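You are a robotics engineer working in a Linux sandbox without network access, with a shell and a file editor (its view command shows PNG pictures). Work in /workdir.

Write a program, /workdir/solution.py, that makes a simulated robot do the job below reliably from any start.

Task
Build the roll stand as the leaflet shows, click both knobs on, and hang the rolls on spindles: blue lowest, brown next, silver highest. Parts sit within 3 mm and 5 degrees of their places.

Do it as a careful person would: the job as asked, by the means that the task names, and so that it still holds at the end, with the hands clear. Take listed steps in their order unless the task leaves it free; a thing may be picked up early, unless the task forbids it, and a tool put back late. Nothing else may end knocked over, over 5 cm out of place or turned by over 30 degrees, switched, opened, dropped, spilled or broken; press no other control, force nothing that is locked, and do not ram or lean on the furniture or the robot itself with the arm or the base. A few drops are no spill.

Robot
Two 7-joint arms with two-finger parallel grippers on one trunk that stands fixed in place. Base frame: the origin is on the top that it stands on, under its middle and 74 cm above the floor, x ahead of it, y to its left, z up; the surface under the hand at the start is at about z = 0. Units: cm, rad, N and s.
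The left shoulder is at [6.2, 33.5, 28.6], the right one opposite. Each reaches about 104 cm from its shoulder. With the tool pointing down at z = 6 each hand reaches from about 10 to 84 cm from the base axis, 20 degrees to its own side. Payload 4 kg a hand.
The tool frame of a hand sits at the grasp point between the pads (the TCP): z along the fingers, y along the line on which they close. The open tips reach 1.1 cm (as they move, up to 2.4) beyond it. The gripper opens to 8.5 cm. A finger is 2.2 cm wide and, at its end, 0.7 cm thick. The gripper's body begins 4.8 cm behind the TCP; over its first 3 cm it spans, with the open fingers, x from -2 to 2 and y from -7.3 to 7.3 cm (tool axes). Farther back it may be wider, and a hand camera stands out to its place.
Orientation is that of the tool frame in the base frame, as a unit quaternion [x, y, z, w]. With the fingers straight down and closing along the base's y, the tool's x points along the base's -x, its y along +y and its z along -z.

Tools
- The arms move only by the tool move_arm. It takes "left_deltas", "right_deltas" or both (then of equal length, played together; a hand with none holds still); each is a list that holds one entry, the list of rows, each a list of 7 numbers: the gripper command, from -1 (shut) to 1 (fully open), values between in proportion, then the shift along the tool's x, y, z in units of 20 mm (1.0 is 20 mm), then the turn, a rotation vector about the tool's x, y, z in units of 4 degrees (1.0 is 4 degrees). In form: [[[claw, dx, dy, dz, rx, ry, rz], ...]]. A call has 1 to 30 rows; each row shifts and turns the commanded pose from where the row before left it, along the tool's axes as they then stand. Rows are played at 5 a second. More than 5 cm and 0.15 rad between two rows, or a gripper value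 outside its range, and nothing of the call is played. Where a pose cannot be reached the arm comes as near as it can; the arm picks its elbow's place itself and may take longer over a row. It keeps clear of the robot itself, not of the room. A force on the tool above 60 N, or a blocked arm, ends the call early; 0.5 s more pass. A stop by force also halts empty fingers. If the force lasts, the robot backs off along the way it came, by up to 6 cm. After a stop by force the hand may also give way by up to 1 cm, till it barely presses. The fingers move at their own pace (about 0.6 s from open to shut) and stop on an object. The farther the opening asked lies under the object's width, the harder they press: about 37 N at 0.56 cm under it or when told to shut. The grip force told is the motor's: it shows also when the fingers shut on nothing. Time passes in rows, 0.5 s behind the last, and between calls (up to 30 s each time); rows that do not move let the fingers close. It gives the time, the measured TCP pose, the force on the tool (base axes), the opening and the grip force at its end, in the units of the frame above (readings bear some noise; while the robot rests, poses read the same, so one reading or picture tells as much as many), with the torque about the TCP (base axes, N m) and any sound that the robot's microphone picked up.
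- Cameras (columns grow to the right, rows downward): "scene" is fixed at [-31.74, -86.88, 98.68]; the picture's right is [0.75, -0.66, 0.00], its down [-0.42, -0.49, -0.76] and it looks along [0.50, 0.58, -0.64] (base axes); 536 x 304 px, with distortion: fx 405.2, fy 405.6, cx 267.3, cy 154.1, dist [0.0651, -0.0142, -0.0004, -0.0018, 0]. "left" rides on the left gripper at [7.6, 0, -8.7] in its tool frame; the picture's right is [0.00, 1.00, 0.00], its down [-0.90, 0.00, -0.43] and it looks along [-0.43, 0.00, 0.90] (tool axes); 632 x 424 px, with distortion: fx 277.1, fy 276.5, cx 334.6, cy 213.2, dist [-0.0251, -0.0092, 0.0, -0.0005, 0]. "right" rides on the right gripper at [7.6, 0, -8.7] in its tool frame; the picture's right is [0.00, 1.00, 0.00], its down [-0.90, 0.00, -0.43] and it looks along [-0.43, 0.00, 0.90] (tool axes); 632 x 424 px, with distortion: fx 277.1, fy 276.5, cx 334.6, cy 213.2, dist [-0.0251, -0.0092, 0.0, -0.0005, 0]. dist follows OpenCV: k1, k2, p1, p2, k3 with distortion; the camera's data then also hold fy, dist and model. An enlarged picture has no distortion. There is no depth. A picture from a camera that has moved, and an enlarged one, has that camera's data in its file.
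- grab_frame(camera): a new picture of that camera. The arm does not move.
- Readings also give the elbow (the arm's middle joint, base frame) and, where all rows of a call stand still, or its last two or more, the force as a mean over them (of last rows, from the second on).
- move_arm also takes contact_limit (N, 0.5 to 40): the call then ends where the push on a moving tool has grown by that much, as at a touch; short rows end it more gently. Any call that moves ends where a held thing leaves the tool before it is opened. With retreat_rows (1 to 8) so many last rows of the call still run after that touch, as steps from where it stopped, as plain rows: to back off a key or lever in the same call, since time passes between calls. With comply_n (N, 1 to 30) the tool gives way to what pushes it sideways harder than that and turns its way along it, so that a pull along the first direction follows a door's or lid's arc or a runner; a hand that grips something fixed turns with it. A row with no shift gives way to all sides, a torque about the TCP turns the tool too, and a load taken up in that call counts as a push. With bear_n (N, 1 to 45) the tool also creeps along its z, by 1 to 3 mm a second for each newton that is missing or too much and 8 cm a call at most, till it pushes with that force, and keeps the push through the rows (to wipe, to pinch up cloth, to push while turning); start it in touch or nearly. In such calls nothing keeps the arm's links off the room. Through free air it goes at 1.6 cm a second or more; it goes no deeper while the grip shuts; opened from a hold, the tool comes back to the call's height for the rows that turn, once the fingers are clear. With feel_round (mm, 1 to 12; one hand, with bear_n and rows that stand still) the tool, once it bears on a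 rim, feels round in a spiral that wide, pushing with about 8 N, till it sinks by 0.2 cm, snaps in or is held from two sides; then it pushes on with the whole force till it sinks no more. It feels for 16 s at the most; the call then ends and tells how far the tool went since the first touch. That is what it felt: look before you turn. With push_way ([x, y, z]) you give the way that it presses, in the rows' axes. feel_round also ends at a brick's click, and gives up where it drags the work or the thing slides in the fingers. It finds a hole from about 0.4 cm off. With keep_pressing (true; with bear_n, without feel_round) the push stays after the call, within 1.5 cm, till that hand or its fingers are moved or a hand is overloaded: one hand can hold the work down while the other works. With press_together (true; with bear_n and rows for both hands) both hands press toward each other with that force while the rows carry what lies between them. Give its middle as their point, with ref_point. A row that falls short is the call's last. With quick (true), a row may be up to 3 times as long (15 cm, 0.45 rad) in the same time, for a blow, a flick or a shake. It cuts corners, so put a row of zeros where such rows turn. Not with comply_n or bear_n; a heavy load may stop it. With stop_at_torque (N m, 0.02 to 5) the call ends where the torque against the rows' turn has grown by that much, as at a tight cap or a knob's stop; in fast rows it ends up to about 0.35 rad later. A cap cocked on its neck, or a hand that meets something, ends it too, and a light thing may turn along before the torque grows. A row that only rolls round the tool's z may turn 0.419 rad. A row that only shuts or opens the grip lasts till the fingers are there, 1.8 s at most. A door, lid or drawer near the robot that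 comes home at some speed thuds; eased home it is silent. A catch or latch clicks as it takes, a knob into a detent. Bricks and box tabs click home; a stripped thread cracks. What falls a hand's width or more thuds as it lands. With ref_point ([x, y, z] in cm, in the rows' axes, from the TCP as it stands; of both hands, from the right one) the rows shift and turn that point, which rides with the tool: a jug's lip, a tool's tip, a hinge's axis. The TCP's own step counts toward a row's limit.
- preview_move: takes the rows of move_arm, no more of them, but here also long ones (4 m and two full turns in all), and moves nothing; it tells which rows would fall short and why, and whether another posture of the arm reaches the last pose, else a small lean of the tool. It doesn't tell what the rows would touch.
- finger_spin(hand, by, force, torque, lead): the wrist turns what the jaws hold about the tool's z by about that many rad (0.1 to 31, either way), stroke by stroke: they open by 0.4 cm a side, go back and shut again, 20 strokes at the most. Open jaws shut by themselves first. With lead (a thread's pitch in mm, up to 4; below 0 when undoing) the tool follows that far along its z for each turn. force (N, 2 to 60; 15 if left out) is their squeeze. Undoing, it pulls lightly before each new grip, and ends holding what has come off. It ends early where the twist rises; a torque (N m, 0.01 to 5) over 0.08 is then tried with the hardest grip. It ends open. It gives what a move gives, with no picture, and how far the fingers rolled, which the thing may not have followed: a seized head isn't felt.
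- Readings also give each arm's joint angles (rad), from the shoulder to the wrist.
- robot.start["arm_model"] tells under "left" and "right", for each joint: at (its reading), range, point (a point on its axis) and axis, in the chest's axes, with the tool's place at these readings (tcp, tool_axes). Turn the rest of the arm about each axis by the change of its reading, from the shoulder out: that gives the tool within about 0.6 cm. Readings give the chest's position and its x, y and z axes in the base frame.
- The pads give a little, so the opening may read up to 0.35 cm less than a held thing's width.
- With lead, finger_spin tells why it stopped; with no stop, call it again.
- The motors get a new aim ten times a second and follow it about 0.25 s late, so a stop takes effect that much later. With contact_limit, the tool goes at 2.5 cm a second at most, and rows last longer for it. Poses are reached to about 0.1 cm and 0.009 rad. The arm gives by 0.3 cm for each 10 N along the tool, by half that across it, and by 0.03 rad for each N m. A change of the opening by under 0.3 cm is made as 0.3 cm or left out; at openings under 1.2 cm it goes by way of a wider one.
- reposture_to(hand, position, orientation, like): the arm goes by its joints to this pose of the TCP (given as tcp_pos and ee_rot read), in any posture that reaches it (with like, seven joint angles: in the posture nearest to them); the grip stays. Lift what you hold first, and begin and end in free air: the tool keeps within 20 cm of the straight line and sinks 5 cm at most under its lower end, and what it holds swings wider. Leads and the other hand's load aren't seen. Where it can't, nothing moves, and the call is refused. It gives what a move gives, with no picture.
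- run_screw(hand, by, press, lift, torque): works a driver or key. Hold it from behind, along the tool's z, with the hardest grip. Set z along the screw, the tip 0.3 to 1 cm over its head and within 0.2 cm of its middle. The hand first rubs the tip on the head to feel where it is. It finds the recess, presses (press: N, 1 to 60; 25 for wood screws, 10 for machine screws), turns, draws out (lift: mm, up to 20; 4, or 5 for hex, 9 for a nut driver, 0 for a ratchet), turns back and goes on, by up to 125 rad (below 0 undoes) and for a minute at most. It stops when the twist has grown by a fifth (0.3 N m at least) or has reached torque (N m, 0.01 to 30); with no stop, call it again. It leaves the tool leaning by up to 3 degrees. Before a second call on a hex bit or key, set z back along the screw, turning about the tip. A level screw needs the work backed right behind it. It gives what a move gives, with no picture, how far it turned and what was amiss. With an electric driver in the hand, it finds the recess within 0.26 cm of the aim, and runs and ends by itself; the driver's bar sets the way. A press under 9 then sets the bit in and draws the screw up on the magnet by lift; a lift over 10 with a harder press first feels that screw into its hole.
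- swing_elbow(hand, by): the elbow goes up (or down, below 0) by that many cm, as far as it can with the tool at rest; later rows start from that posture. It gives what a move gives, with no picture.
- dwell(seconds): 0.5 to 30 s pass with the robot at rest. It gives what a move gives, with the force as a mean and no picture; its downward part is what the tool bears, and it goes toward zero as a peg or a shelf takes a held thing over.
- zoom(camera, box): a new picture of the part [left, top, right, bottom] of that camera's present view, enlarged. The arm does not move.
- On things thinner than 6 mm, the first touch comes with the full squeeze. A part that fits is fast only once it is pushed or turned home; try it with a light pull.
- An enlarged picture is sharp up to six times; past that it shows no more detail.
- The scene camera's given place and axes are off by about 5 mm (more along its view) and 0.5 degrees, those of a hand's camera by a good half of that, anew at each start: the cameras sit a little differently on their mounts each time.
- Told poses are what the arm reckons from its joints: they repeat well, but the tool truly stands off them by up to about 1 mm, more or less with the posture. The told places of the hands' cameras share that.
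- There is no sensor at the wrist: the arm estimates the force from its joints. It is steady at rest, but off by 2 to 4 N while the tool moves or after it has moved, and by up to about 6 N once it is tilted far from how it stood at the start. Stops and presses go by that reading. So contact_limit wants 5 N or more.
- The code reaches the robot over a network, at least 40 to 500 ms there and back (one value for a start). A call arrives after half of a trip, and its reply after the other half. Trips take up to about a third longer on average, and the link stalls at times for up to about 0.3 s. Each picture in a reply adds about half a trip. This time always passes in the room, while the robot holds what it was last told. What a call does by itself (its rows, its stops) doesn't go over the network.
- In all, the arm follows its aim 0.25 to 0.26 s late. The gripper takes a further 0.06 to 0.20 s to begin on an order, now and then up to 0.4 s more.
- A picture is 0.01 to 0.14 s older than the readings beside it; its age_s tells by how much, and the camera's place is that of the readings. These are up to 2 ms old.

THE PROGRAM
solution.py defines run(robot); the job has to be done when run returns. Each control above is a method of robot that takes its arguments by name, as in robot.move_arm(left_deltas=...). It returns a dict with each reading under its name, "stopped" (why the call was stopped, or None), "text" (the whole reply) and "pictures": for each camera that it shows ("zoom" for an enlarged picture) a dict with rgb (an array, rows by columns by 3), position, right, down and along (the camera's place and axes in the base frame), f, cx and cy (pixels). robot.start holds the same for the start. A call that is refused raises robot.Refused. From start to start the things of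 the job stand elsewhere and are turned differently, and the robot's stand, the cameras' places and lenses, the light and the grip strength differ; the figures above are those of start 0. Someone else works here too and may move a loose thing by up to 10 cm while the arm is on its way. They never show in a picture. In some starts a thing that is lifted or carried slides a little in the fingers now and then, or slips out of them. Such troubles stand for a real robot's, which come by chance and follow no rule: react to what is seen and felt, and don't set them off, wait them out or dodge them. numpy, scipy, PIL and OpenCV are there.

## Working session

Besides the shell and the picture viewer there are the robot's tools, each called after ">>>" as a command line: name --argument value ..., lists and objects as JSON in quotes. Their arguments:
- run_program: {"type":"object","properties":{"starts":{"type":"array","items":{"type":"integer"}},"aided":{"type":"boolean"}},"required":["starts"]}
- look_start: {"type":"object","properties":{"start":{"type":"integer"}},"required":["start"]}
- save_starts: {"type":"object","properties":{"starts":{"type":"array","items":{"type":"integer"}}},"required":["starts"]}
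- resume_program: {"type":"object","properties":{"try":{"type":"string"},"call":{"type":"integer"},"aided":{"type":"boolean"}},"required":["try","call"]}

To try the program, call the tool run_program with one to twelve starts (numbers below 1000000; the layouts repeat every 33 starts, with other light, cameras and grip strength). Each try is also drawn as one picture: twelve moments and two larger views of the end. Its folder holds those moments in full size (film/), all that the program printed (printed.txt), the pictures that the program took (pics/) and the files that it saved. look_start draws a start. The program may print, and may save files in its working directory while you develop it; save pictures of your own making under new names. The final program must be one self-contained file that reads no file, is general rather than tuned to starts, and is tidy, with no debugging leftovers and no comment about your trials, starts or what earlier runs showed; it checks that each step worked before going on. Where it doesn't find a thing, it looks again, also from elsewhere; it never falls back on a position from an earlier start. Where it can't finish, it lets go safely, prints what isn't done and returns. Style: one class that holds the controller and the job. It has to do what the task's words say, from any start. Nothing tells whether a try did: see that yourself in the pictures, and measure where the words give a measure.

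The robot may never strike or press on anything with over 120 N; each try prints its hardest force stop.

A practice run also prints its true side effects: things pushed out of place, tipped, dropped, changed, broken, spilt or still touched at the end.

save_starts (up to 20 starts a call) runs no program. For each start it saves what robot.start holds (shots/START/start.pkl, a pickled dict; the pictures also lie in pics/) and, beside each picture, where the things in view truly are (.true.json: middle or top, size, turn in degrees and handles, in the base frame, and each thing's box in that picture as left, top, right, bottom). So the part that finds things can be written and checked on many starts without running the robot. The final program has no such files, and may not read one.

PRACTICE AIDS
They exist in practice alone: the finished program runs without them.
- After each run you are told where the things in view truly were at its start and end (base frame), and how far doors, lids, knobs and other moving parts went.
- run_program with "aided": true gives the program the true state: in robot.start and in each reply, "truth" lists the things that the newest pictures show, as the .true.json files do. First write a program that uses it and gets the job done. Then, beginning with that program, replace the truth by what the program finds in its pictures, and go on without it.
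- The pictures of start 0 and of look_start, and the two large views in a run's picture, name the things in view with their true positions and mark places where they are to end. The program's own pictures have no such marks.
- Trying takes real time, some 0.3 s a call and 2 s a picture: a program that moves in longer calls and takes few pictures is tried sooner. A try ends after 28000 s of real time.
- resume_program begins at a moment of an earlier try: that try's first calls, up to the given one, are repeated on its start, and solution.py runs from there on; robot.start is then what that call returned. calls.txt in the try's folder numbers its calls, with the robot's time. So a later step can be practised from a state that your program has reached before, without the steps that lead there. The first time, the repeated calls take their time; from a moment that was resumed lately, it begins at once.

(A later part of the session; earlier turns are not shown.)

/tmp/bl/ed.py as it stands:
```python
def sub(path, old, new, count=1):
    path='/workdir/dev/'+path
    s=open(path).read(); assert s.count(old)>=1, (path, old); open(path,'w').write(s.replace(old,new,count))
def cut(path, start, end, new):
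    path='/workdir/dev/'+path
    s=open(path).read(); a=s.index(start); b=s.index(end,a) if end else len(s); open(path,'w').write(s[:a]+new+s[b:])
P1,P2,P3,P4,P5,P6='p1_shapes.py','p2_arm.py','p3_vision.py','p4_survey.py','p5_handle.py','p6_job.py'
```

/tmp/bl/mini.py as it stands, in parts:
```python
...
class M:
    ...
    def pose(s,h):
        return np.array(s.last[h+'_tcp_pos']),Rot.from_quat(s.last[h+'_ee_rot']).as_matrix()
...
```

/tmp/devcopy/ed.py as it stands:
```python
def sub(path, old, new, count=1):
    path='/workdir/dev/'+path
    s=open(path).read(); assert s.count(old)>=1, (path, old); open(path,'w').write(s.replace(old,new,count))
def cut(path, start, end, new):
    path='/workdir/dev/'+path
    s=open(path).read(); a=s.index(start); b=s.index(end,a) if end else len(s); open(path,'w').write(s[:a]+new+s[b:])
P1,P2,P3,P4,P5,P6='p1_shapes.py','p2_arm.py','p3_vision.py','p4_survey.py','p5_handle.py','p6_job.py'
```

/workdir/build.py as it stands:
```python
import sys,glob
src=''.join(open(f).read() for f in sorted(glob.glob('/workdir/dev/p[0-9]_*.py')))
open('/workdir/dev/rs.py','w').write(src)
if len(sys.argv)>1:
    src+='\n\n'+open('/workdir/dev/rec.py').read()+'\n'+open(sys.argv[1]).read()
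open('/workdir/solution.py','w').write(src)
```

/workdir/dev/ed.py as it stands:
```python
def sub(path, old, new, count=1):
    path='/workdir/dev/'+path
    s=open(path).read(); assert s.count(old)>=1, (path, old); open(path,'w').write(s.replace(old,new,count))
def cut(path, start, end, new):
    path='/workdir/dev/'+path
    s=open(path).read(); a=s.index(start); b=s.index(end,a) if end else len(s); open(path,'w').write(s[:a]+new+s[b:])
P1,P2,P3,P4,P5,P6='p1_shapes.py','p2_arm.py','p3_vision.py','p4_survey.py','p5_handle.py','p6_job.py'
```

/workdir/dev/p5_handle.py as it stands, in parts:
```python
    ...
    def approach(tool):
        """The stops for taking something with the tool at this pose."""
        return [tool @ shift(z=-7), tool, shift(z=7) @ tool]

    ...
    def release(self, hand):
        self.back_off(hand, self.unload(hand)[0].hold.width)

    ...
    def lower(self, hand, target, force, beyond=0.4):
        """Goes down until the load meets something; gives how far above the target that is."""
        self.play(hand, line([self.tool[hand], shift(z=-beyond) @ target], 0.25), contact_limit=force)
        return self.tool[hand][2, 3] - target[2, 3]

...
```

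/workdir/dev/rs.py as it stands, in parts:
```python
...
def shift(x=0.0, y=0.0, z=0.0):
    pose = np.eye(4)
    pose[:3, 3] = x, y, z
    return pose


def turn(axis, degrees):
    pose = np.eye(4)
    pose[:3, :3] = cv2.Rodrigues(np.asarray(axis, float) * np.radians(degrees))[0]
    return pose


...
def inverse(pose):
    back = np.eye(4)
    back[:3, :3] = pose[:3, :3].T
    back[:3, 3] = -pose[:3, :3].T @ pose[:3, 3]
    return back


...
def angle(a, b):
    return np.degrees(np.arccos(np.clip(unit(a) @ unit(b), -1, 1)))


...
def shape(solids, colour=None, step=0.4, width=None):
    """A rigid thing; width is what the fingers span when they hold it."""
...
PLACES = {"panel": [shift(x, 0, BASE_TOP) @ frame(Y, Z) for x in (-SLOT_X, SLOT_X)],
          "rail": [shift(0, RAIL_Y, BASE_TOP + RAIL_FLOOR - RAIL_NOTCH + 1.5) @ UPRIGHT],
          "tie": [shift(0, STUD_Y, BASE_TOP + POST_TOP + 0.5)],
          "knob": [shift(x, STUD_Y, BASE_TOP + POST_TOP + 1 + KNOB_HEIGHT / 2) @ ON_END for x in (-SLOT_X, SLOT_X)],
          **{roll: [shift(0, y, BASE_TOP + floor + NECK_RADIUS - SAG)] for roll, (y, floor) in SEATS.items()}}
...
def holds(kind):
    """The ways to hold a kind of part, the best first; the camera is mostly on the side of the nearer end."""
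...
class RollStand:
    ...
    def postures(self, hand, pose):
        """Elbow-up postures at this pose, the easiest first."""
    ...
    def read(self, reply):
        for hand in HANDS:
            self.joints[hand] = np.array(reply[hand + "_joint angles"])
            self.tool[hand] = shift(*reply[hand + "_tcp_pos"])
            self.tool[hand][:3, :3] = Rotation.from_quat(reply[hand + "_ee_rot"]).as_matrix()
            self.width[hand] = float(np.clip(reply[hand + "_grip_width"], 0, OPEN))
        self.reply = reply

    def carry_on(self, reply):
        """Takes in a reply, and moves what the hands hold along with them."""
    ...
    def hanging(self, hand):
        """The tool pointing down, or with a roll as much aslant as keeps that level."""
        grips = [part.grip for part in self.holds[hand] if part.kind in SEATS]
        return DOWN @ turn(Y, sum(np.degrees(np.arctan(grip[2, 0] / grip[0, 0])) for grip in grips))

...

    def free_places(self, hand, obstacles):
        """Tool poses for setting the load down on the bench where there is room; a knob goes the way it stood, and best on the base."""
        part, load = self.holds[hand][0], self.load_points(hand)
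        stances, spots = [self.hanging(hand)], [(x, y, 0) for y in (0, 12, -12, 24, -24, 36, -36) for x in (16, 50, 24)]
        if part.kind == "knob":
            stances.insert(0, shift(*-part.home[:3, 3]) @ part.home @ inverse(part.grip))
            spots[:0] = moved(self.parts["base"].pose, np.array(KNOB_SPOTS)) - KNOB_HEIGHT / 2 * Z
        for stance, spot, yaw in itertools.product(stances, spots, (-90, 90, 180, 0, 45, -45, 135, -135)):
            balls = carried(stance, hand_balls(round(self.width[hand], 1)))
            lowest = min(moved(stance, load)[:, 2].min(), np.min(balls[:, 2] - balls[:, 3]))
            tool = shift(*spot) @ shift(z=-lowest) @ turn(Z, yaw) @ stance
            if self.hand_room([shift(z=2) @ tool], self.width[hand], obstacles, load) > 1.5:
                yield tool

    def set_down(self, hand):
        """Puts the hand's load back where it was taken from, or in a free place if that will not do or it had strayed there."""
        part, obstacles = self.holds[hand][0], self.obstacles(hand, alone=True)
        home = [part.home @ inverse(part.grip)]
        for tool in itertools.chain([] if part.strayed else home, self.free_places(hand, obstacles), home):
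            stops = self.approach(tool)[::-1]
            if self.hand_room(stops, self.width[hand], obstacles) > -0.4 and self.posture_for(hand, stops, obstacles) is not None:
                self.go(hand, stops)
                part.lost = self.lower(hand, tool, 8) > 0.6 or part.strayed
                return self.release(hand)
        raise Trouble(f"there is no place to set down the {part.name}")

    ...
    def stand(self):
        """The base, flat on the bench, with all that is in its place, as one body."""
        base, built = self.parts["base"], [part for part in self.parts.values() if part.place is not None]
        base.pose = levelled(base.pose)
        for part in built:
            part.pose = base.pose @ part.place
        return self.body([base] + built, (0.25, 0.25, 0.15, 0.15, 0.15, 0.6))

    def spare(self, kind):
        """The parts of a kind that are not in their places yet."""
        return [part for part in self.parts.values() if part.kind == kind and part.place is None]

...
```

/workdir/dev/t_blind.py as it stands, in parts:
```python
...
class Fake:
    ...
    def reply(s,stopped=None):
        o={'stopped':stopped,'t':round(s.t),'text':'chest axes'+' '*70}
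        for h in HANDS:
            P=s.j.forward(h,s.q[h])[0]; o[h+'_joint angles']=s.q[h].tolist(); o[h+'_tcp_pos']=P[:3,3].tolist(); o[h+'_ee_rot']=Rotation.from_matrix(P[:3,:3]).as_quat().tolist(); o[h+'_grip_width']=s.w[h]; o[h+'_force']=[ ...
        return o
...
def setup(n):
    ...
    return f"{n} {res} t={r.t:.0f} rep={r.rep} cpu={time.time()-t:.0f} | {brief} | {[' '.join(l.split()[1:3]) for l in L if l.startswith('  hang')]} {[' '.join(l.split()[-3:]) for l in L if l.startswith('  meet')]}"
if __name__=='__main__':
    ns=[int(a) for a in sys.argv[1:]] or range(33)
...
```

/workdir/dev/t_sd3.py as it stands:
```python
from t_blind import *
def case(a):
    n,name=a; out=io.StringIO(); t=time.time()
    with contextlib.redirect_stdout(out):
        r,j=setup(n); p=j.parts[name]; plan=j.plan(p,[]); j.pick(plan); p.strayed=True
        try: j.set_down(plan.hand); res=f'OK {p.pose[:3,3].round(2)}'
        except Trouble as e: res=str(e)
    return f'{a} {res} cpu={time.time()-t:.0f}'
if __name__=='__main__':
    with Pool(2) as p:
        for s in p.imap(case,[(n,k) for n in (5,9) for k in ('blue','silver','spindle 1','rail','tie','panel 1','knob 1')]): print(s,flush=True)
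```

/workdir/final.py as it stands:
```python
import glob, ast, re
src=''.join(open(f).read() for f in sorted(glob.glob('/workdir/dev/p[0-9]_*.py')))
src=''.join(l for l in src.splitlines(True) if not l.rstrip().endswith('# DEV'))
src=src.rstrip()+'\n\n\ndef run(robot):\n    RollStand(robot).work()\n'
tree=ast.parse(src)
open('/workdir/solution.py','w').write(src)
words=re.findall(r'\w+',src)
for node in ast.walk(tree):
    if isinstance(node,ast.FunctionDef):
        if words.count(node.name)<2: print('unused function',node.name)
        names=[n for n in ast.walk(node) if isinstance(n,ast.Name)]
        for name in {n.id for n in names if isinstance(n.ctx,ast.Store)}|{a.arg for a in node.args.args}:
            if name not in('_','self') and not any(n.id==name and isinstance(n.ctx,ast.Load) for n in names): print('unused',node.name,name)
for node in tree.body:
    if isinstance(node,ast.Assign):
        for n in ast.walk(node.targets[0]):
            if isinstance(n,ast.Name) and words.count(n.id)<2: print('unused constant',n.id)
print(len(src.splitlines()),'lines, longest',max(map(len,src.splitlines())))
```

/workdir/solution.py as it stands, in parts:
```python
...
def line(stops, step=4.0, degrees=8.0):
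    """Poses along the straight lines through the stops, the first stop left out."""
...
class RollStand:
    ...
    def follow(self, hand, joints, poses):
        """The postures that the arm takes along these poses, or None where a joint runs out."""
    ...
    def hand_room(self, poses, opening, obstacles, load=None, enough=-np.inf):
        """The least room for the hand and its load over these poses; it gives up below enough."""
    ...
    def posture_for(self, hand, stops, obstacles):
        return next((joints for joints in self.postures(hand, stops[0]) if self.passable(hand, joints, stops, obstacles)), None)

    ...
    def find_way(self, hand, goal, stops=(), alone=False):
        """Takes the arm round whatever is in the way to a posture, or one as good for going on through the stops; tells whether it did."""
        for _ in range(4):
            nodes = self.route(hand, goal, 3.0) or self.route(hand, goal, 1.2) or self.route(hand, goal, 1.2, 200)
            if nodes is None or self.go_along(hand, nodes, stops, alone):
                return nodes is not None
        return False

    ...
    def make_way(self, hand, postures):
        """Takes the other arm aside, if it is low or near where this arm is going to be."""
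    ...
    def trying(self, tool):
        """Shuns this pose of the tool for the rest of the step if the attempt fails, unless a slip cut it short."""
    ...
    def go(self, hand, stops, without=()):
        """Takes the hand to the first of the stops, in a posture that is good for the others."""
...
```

View /workdir/runs/044_start1330/film.png

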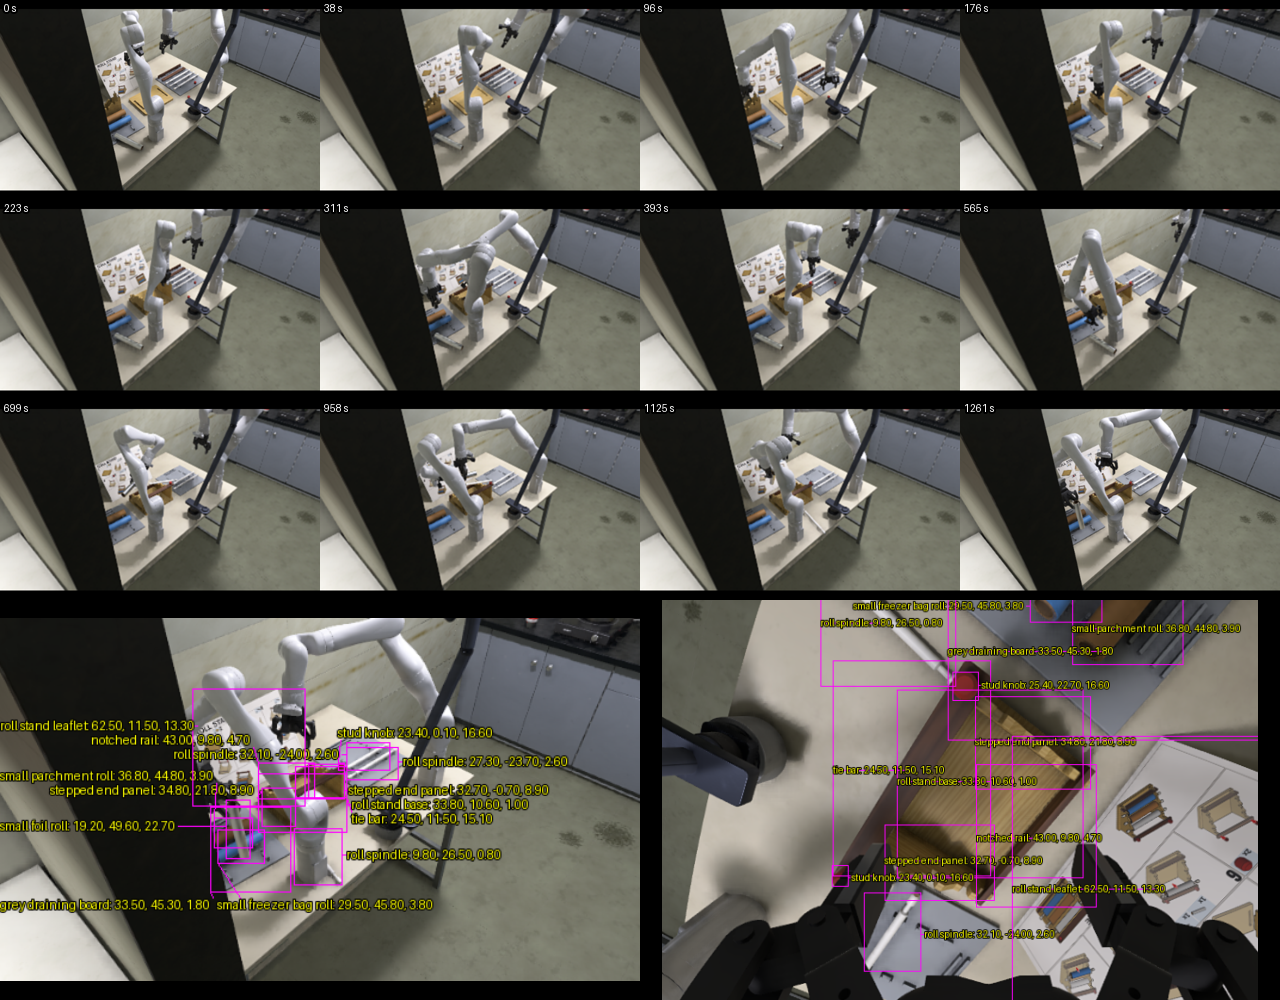

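View /workdir/chk44b.png

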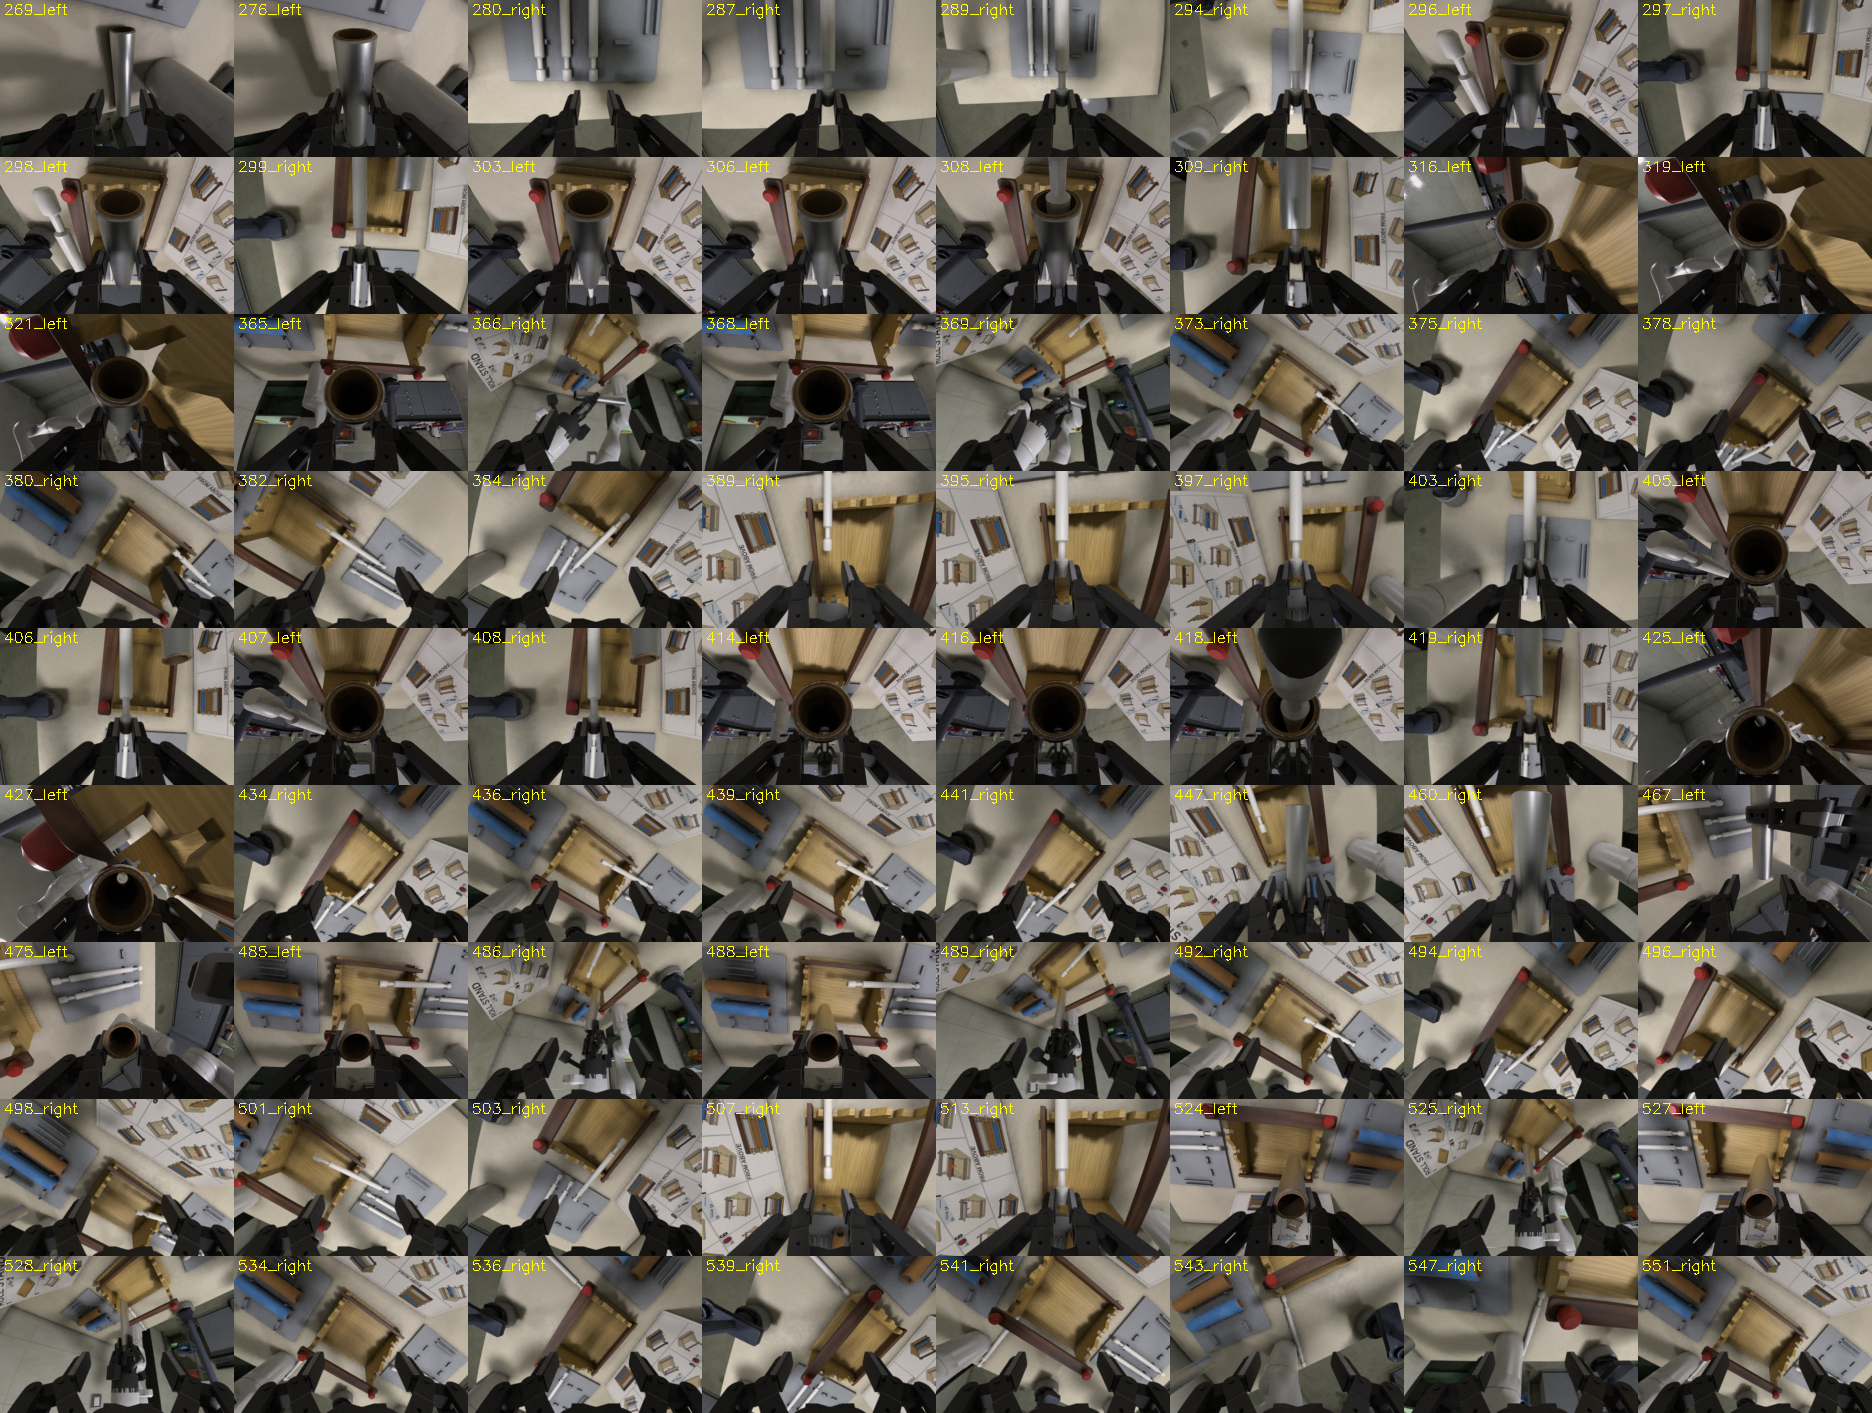

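View /workdir/chk44.png

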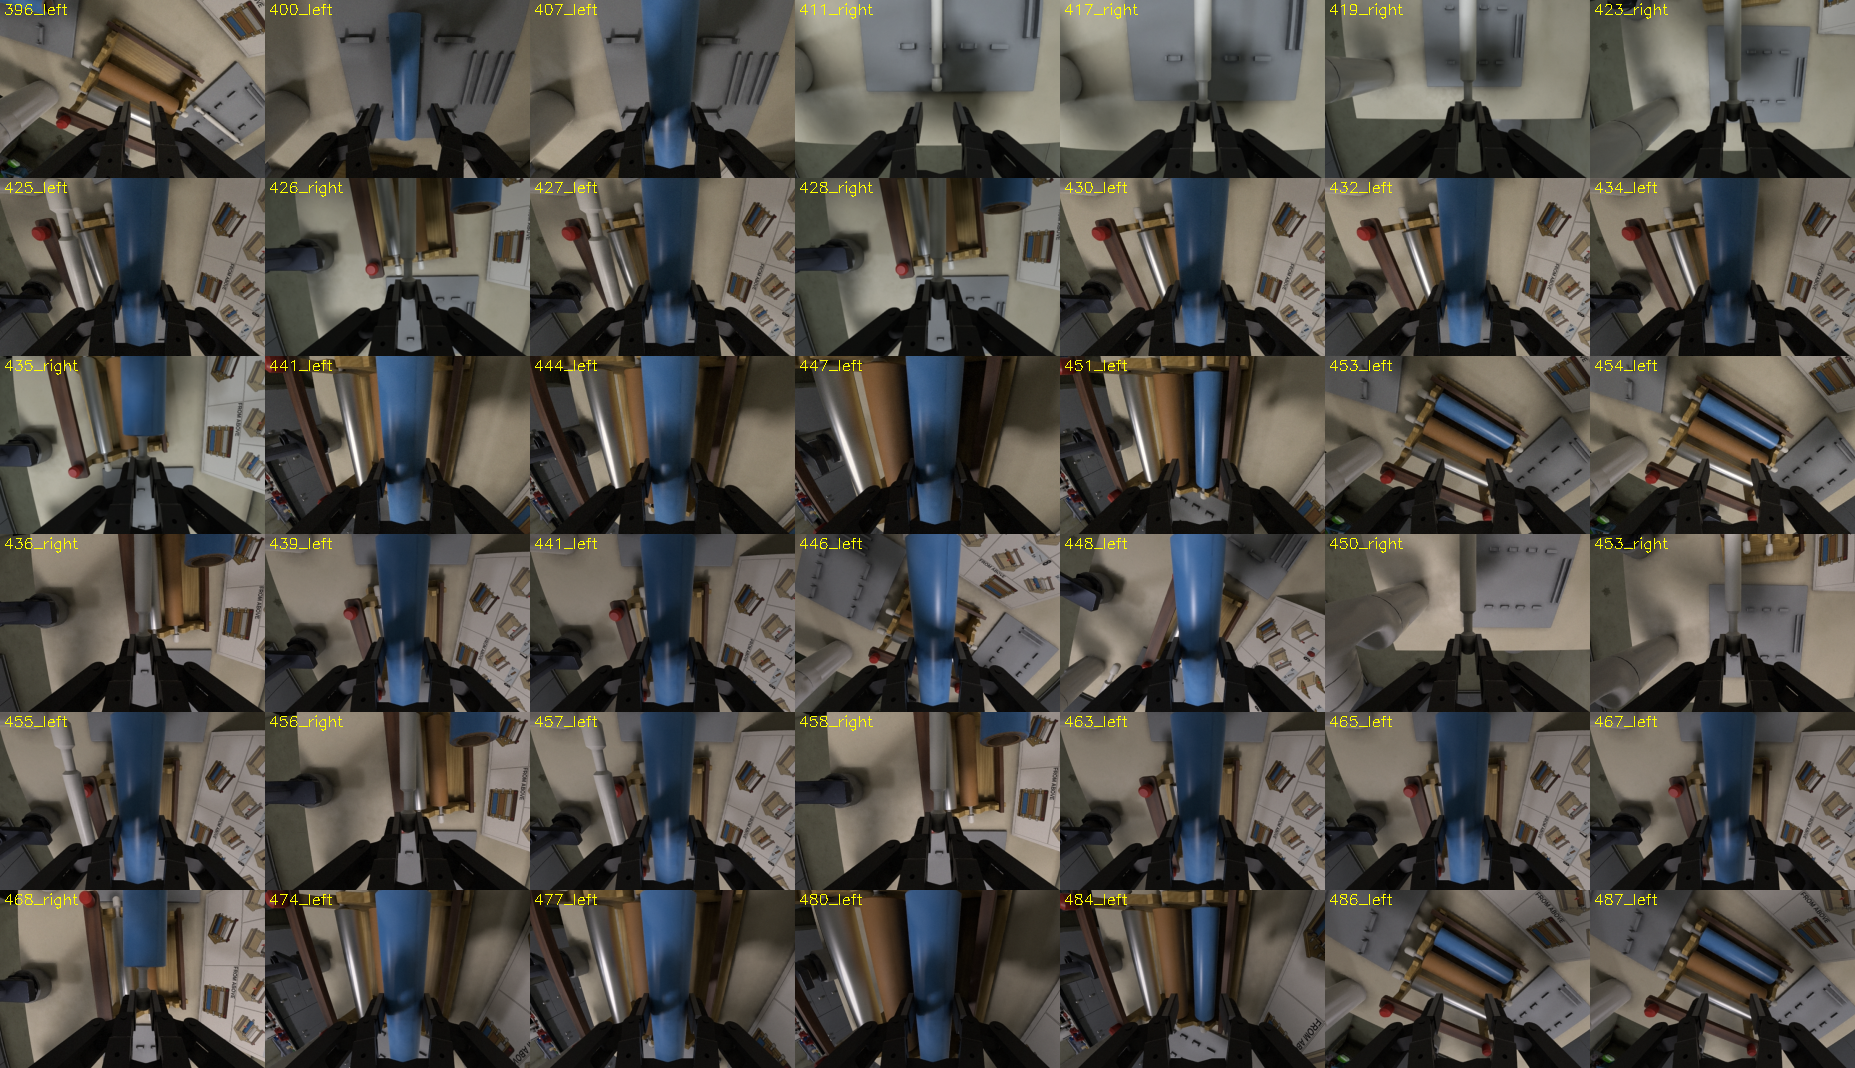

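```bash
cd /workdir && cp -r dev dev_bak13 && cd dev && cat > t_sd4.py <<'EOF'
from t_blind import *
def case(a):
    n,name,pitch,x=a; out=io.StringIO(); t=time.time()
    with contextlib.redirect_stdout(out):
        r,j=setup(n); base=j.parts['base']
        if base.pose[0,1]>0: base.pose=base.pose@turn(Z,180)
        for kind in ('panel','rail','tie','knob'):
            for p,pl in zip(j.spare(kind),PLACES[kind]): p.place=pl
        j.stand(); k=j.parts[name]; k.strayed=True; k.home=k.pose
        k.grip=k.taken=shift(z=1.0)@turn(Y,pitch)@shift(x); k.hold=holds(name)[0]; j.holds['left']=[k]
        j.joints['left']=r.q['left']=j.postures('left',shift(34,24,36)@j.hanging('left'))[0]; r.w['left']=k.shape.width; j.carry_on(r.reply())
        try: j.set_down('left'); res=f'OK {k.pose[:3,3].round(1)} tilt {90-angle(k.pose[:3,0],Z):.0f}'
        except Trouble as e: res=str(e)
    return f'{a} {res} cpu={time.time()-t:.0f}'
if __name__=='__main__':
    with Pool(2) as p:
        for s in p.imap(case,[(10,'silver',pi,x) for pi,x in ((65,-7.5),(-65,7.5),(45,-4),(-45,4),(25,0),(-80,7.5))]+[(3,'blue',65,-7.5),(17,'brown',-60,7.5)]): print(s,flush=True)
EOF
cd ..; cp final_v4.py dev/rs.py; echo OLD; (cd dev; timeout 50 python3 t_sd4.py); cd dev; python3 - <<'EOF'
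from ed import *
sub(P5, "    def free_places(self, hand, obstacles):", "    def free_places(self, hand, obstacles, tilts=(0,)):")
sub(P5, '''        stances, spots = [self.hanging(hand)], [(x, y, 0) for y in (0, 12, -12, 24, -24, 36, -36) for x in (16, 50, 24)]
''', '''        stances = [self.hanging(hand) @ turn(Y, tilt) for tilt in tilts]
        spots = [(x, y, 0) for y in (0, 12, -12, 24, -24, 36, -36) for x in (16, 50, 24)]
''')
sub(P5, '''        """Puts the hand's load back where it was taken from, or in a free place if that will not do or it had strayed there."""
''', '''        """Puts the hand's load back where it was taken from, or in a free place if that will not do or it had strayed there.

        What is held so that it cannot be laid flat anywhere is let go aslant, with its lower end on the bench.
        """
''')
sub(P5, '''        home = [part.home @ inverse(part.grip)]
        for tool in itertools.chain([] if part.strayed else home, self.free_places(hand, obstacles), home):
''', '''        home, aslant = [part.home @ inverse(part.grip)], self.free_places(hand, obstacles, (15, -15, 30, -30, 45, -45, 65, -65))
        for tool in itertools.chain([] if part.strayed else home, self.free_places(hand, obstacles), home, aslant):
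''')
EOF
cd ..; python3 build.py; echo NEW; (cd dev; timeout 100 python3 t_sd4.py); cp final_v4.py solution.py
```

```text
OLD
NEW
multiprocessing.pool.RemoteTraceback: 
"""
Traceback (most recent call last):
  File "/workdir/dev/t_sd4.py", line 11, in case
    j.joints['left']=r.q['left']=j.postures('left',shift(34,24,36)@j.hanging('left'))[0]; r.w['left']=k.shape.width; j.carry_on(r.reply())
                                 ~~~~~~~~~~~~~~~~~~~~~~~~~~~~~~~~~~~~~~~~~~~~~~~~~~~~^^^
IndexError: list index out of range
"""

The above exception was the direct cause of the following exception:

Traceback (most recent call last):
  File "/workdir/dev/t_sd4.py", line 17, in <module>
    for s in p.imap(case,[(10,'silver',pi,x) for pi,x in ((65,-7.5),(-65,7.5),(45,-4),(-45,4),(25,0),(-80,7.5))]+[(3,'blue',65,-7.5),(17,'brown',-60,7.5)]): print(s,flush=True)
             ~~~~~~^^^^^^^^^^^^^^^^^^^^^^^^^^^^^^^^^^^^^^^^^^^^^^^^^^^^^^^^^^^^^^^^^^^^^^^^^^^^^^^^^^^^^^^^^^^^^^^^^^^^^^^^^^^^^^^^^^^^^^^^^^^^^^^^^^^^^^^^
IndexError: list index out of range
multiprocessing.pool.RemoteTraceback: 
"""
Traceback (most recent call last):
  File "/workdir/dev/t_sd4.py", line 11, in case
    j.joints['left']=r.q['left']=j.postures('left',shift(34,24,36)@j.hanging('left'))[0]; r.w['left']=k.shape.width; j.carry_on(r.reply())
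                                 ~~~~~~~~~~~~~~~~~~~~~~~~~~~~~~~~~~~~~~~~~~~~~~~~~~~~^^^
IndexError: list index out of range
"""

The above exception was the direct cause of the following exception:

Traceback (most recent call last):
  File "/workdir/dev/t_sd4.py", line 17, in <module>
    for s in p.imap(case,[(10,'silver',pi,x) for pi,x in ((65,-7.5),(-65,7.5),(45,-4),(-45,4),(25,0),(-80,7.5))]+[(3,'blue',65,-7.5),(17,'brown',-60,7.5)]): print(s,flush=True)
             ~~~~~~^^^^^^^^^^^^^^^^^^^^^^^^^^^^^^^^^^^^^^^^^^^^^^^^^^^^^^^^^^^^^^^^^^^^^^^^^^^^^^^^^^^^^^^^^^^^^^^^^^^^^^^^^^^^^^^^^^^^^^^^^^^^^^^^^^^^^^^^
IndexError: list index out of range
```

```bash
cd /workdir/dev && python3 - <<'EOF'
s=open('t_sd4.py').read()
s=s.replace("j.postures('left',shift(34,24,36)@j.hanging('left'))[0]","[q for yaw in (0,180,90,-90) for q in j.postures('left',shift(34,24,36)@turn(Z,yaw)@j.hanging('left'))][0]")
open('t_sd4.py','w').write(s)
EOF
cd ..; cp final_v4.py dev/rs.py; echo OLD; (cd dev; timeout 45 python3 t_sd4.py 2>&1 | tail -9); python3 build.py; echo NEW; (cd dev; timeout 100 python3 t_sd4.py 2>&1 | tail -9); cp final_v4.py solution.py
```

```text
OLD
(10, 'silver', 65, -7.5) OK [ 32.4 -12.    4.6] tilt -0 cpu=1
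(10, 'silver', -65, 7.5) there is no place to set down the silver cpu=0
(10, 'silver', 45, -4) there is no place to set down the silver cpu=0
(10, 'silver', -45, 4) there is no place to set down the silver cpu=0
(10, 'silver', 25, 0) there is no place to set down the silver cpu=0
(10, 'silver', -80, 7.5) no clear way for the left arm cpu=1
(3, 'blue', 65, -7.5) there is no place to set down the blue cpu=0
(17, 'brown', -60, 7.5) OK [ 16.  -32.4   2.2] tilt -0 cpu=1
NEW
(10, 'silver', 65, -7.5) OK [ 32.4 -12.    4.6] tilt -0 cpu=1
(10, 'silver', -65, 7.5) no clear way for the left arm cpu=2
(10, 'silver', 45, -4) OK [50.   4.4  4.3] tilt 15 cpu=1
(10, 'silver', -45, 4) no clear way for the left arm cpu=5
(10, 'silver', 25, 0) OK [50.   0.2  4.3] tilt 15 cpu=1
(10, 'silver', -80, 7.5) no clear way for the left arm cpu=1
(3, 'blue', 65, -7.5) OK [10.3 18.3  4.4] tilt 15 cpu=1
(17, 'brown', -60, 7.5) OK [ 16.  -32.4   2.2] tilt -0 cpu=1
```

```bash
cd /workdir && grep -n "no clear way" -B32 -A16 dev/p2_arm.py | cut -c1-170
```

```text
350-    def go_along(self, hand, nodes, stops, alone):
351-        """Takes the arm through these postures, by rows where they keep it clear; tells whether it got to the end."""
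352-        obstacles = self.obstacles(hand)
353-        for a, b in zip([self.joints[hand]] + nodes, nodes):
354-            poses = self.curve(hand, a, b)
355-            postures = self.follow(hand, self.joints[hand], poses)
356-            if postures is None or self.arm_room(hand, postures[::2], obstacles) < min(1.0, self.arm_room(hand, [a, b], obstacles) - 0.3):
357-                stopped = None if self.reposture(hand, a) and self.reposture(hand, b) else SHORT
358-            else:
359-                stopped = self.play(hand, poses)
360-            if stopped == SHORT:
361-                self.refused[hand] += [np.array([start, b]) for start in (a, self.joints[hand])]
362-                return False
363-            if stopped:
364-                raise Trouble(f"the {hand} arm was stopped on its way ({stopped})")
365-        elbows = [self.forward(hand, joints)[1][3] for joints in (self.joints[hand], nodes[-1])]
366-        if norm(elbows[0] - elbows[1]) > 14 or not self.passable(hand, self.joints[hand], [self.tool[hand], *stops], self.obstacles(hand, alone=alone)):
367-            if not self.reposture(hand, nodes[-1]):
368-                self.refused[hand].append(np.array([self.joints[hand], nodes[-1]]))
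369-                return False
370-        return True
371-
372-    def find_way(self, hand, goal, stops=(), alone=False):
373-        """Takes the arm round whatever is in the way to a posture, or one as good for going on through the stops; tells whether it did."""
374-        for _ in range(4):
375-            nodes = self.route(hand, goal, 3.0) or self.route(hand, goal, 1.2) or self.route(hand, goal, 1.2, 200)
376-            if nodes is None or self.go_along(hand, nodes, stops, alone):
377-                return nodes is not None
378-        return False
379-
380-    def travel(self, hand, goal, stops, alone=False):
381-        if not self.find_way(hand, goal, stops, alone):
382:            raise Trouble(f"no clear way for the {hand} arm")
383-
384-    def hanging(self, hand):
385-        """The tool pointing down, or with a roll as much aslant as keeps that level."""
386-        grips = [part.grip for part in self.holds[hand] if part.kind in SEATS]
387-        return DOWN @ turn(Y, sum(np.degrees(np.arctan(grip[2, 0] / grip[0, 0])) for grip in grips))
388-
389-    def make_way(self, hand, postures):
390-        """Takes the other arm aside, if it is low or near where this arm is going to be."""
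391-        other, now = OTHER[hand], self.joints[OTHER[hand]]
392-        postures = list(np.linspace(self.joints[hand], postures[0], 4)[1:-1]) + list(postures)
393-        needed = np.vstack([self.coarse_balls(hand, joints) for joints in postures])
394-        present = apart(needed, self.coarse_balls(other, now)) if self.tool[other][2, 3] > 20 else -np.inf
395-        if present > 9:
396-            return
397-        wall, obstacles, choices = -self.limits[2][1], self.obstacles(other), []
398-        sides = (wall - 17, wall - 26, wall - 36) if other == "left" else (-24, -32, -44, -56, -66)
```

```bash
cd /workdir && grep -n "    def go(" -A22 dev/p2_arm.py | cut -c1-170; grep -n "    def route(" -A34 dev/p2_arm.py | cut -c1-170;  grep -n "    def passable(" -A5 dev/p2_arm.py | cut -c1-170
```

```text
439:    def go(self, hand, stops, without=()):
440-        """Takes the hand to the first of the stops, in a posture that is good for the others."""
441-        with self.trying(stops[-2]):
442-            posture = self.posture_for(hand, stops, self.obstacles(hand, without, alone=True))
443-            if posture is None:
444-                raise Trouble(f"the {hand} arm cannot reach there")
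445-            self.make_way(hand, [posture] + self.follow(hand, posture, line(stops, 3.0))[::-4])
446-            self.travel(hand, posture, stops[1:])
283:    def route(self, hand, goal, margin, strays=0):
284-        """Postures that lead from the present one to the goal by clear swings, or None; strays are random ones to try too."""
285-        obstacles, start = self.obstacles(hand), self.joints[hand]
286-        if self.sweep_is_clear(hand, start, goal, obstacles, margin):
287-            return [goal]
288-        nodes = [start, goal]
289-        for end in (start, goal):
290-            pose = self.forward(hand, end)[0]
291-            outward = unit((pose[:3, 3] - self.arms[hand].points[0, :3]) * [1, 1, 0])
292-            inward = (36, 0, 30) - pose[:3, 3]
293-            for way in (8 * Z, 16 * Z, 26 * Z, -10 * pose[:3, 2], 12 * Z + 10 * outward, 22 * Z + 14 * outward, 10 * unit(inward), 0.7 * inward):
294-                postures = self.follow(hand, end, line([pose, shift(*way) @ pose]))
295-                nodes += postures[-1:] if postures else []
296-        for between in np.linspace(start, goal, 5)[1:-1]:
297-            pose = self.forward(hand, between)[0]
298-            for place in (np.r_[pose[:2, 3], 30.0], np.r_[pose[:2, 3], 40.0], np.r_[36.0, 0.5 * pose[1, 3], 36.0]):
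299-                postures = self.follow(hand, between, line([pose, shift(*(place - pose[:3, 3])) @ pose]))
300-                nodes += postures[-1:] if postures else []
301-        scatter = np.random.default_rng(0).normal(size=(strays, 7)) * [0.4, 0.25, 0.2, 0.35, 0.3, 0.4, 0.3]
302-        scatter = np.clip(np.linspace(start, goal, strays) + scatter, self.arms[hand].low, self.arms[hand].high)
303-        nodes += [q for q in scatter if 20 < self.forward(hand, q)[0][2, 3] < 60 and self.arm_room(hand, [q], obstacles) > 2]
304-        opening, load = self.width[hand], self.load_points(hand)
305-        nodes[2:] = [q for q in nodes[2:] if self.hand_room([self.forward(hand, q)[0]], opening, obstacles, load) > margin]
306-
307-        def length(i, j):
308-            return norm((nodes[i] - nodes[j]) * [1, 2, 1, 2, 0.5, 1, 0.3])
309-
310-        queue, reached = [(0.0, 0.0, [0])], set()
311-        while queue:
312-            _, cost, path = heapq.heappop(queue)
313-            last = path[-1]
314-            if last in reached or (last and not self.sweep_is_clear(hand, nodes[path[-2]], nodes[last], obstacles, margin)):
315-                continue
316-            if last == 1:
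317-                return [nodes[k] for k in path[1:]]
185:    def passable(self, hand, joints, stops, obstacles):
186-        """Whether the arm, in this posture at the first stop, can go on through all the others."""
187-        rest = self.follow(hand, joints, line(stops, 3.0))
188-        return rest is not None and self.arm_room(hand, [joints] + rest[::-2], obstacles) > 1.0
189-
190-    def posture_for(self, hand, stops, obstacles):
```

```bash
cd /workdir/dev && cp p5_handle.py /tmp/p5_aslant.py && python3 - <<'EOF'
from ed import *
sub(P5, '''        for tool in itertools.chain([] if part.strayed else home, self.free_places(hand, obstacles), home, aslant):
            stops = self.approach(tool)[::-1]
            if self.hand_room(stops, self.width[hand], obstacles) > -0.4 and self.posture_for(hand, stops, obstacles) is not None:
                self.go(hand, stops)
                part.lost = self.lower(hand, tool, 8) > 0.6 or part.strayed
                return self.release(hand)
''', '''        tools = itertools.chain([] if part.strayed else home, self.free_places(hand, obstacles), home, aslant)
        ways = (stops for stops in (self.approach(tool)[::-1] for tool in tools) if self.hand_room(stops, self.width[hand], obstacles) > -0.4)
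        reachable = ((stops, posture) for stops in ways if (posture := self.posture_for(hand, stops, obstacles)) is not None)
        for stops, posture in itertools.islice(reachable, 12):
            with self.trying(stops[1]):
                self.make_way(hand, [posture] + self.follow(hand, posture, line(stops, 3.0))[::-4])
                there = self.find_way(hand, posture, stops[1:])
            if there:
                part.lost = self.lower(hand, stops[1], 8) > 0.6 or part.strayed
                return self.release(hand)
''')
EOF
cd ..; python3 build.py; echo NEW; (cd dev; timeout 70 python3 t_sd4.py 2>&1 | tail -9); cp final_v4.py solution.py
```

```text
NEW
(10, 'silver', 65, -7.5) OK [ 32.4 -12.    4.6] tilt -0 cpu=1
(10, 'silver', -65, 7.5) OK [50.  20.   4.1] tilt -15 cpu=4
(10, 'silver', 45, -4) OK [50.   4.4  4.3] tilt 15 cpu=1
(10, 'silver', -45, 4) OK [ 20.7 -12.    4.3] tilt 15 cpu=5
(10, 'silver', 25, 0) OK [50.   0.2  4.3] tilt 15 cpu=1
(10, 'silver', -80, 7.5) OK [50.  20.2  4.1] tilt -15 cpu=4
(3, 'blue', 65, -7.5) OK [10.3 18.3  4.4] tilt 15 cpu=1
(17, 'brown', -60, 7.5) OK [ 16.  -32.4   2.2] tilt -0 cpu=1
```

```bash
cd /workdir && python3 build.py && (cd dev; timeout 40 python3 t_setdown2.py | cut -c1-50 | tr '\n' ';'; echo; timeout 40 python3 t_sd3.py | tr '\n' ';'); echo; python3 build.py && python3 final.py && cp solution.py final_v5.py && diff final_v4.py final_v5.py; grep -c "DEV" solution.py
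```

```text
(0.3, 0, 0) OK [36.6 13.7  3. ] cpu=0;(0.3, 25, 0) OK [36.6 13.7  3. ] cpu=0;(0, 0, 0) OK [36.6 13.7  3. ] cpu=0;(0, 25, 0) OK [36.6 13.7  3.2] cpu=0;(-0.3, 0, 0) OK [36.6 13.7  3.1] cpu=0;(-0.3, 25, 0) OK [36.6 13.7  3.5] cpu=0;(-0.6, 0, 0) OK [36.6 13.7  3.3] cpu=0;(-0.6, 25, 0) OK [36.6 13.7  3.7] cpu=0;(-1, 0, 0) OK [36.6 13.7  3.7] cpu=0;(-1, 25, 0) OK [36.6 13.7  4.1] cpu=0;(0, 90, 0) OK [16.  12.  10.3] cpu=2;(0, -60, 0) OK [16.  -0.   1.6] cpu=0;
(5, 'blue') OK [32.  45.   3.8] cpu=1;(5, 'silver') OK [16.8 50.5  1.7] cpu=3;(5, 'spindle 1') OK [16.   13.18  4.39] cpu=1;(5, 'rail') OK [12.82 -3.18  1.5 ] cpu=0;(5, 'tie') OK [12.82 -3.18  0.9 ] cpu=0;(5, 'panel 1') OK [14.3 -1.7  1. ] cpu=1;(5, 'knob 1') OK [36.6  13.7   3.05] cpu=3;(9, 'blue') OK [25.5 22.3  3.8] cpu=3;(9, 'silver') OK [10.  20.6  2.4] cpu=2;(9, 'spindle 1') OK [ 16.   -12.46   6.69] cpu=1;(9, 'rail') OK [50.  -4.5  1.5] cpu=1;(9, 'tie') OK [50.  -7.5  0.9] cpu=1;(9, 'panel 1') OK [16.   -2.39  1.  ] cpu=2;(9, 'knob 1') OK [ 31.7  -10.     3.05] cpu=2;
unused function __init__
2452 lines, longest 152
1838c1838
<     def free_places(self, hand, obstacles):
---
>     def free_places(self, hand, obstacles, tilts=(0,)):
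1841c1841,1842
<         stances, spots = [self.hanging(hand)], [(x, y, 0) for y in (0, 12, -12, 24, -24, 36, -36) for x in (16, 50, 24)]
---
>         stances = [self.hanging(hand) @ turn(Y, tilt) for tilt in tilts]
>         spots = [(x, y, 0) for y in (0, 12, -12, 24, -24, 36, -36) for x in (16, 50, 24)]
1853c1854,1857
<         """Puts the hand's load back where it was taken from, or in a free place if that will not do or it had strayed there."""
---
>         """Puts the hand's load back where it was taken from, or in a free place if that will not do or it had strayed there.
> 
>         What is held so that it cannot be laid flat anywhere is let go aslant, with its lower end on the bench.
>         """
1855,1860c1859,1868
<         home = [part.home @ inverse(part.grip)]
<         for tool in itertools.chain([] if part.strayed else home, self.free_places(hand, obstacles), home):
<             stops = self.approach(tool)[::-1]
<             if self.hand_room(stops, self.width[hand], obstacles) > -0.4 and self.posture_for(hand, stops, obstacles) is not None:
<                 self.go(hand, stops)
<                 part.lost = self.lower(hand, tool, 8) > 0.6 or part.strayed
---
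>         home, aslant = [part.home @ inverse(part.grip)], self.free_places(hand, obstacles, (15, -15, 30, -30, 45, -45, 65, -65))
>         tools = itertools.chain([] if part.strayed else home, self.free_places(hand, obstacles), home, aslant)
>         ways = (stops for stops in (self.approach(tool)[::-1] for tool in tools) if self.hand_room(stops, self.width[hand], obstacles) > -0.4)
>         reachable = ((stops, posture) for stops in ways if (posture := self.posture_for(hand, stops, obstacles)) is not None)
>         for stops, posture in itertools.islice(reachable, 12):
>             with self.trying(stops[1]):
>                 self.make_way(hand, [posture] + self.follow(hand, posture, line(stops, 3.0))[::-4])
>                 there = self.find_way(hand, posture, stops[1:])
>             if there:
>                 part.lost = self.lower(hand, stops[1], 8) > 0.6 or part.strayed
0
```

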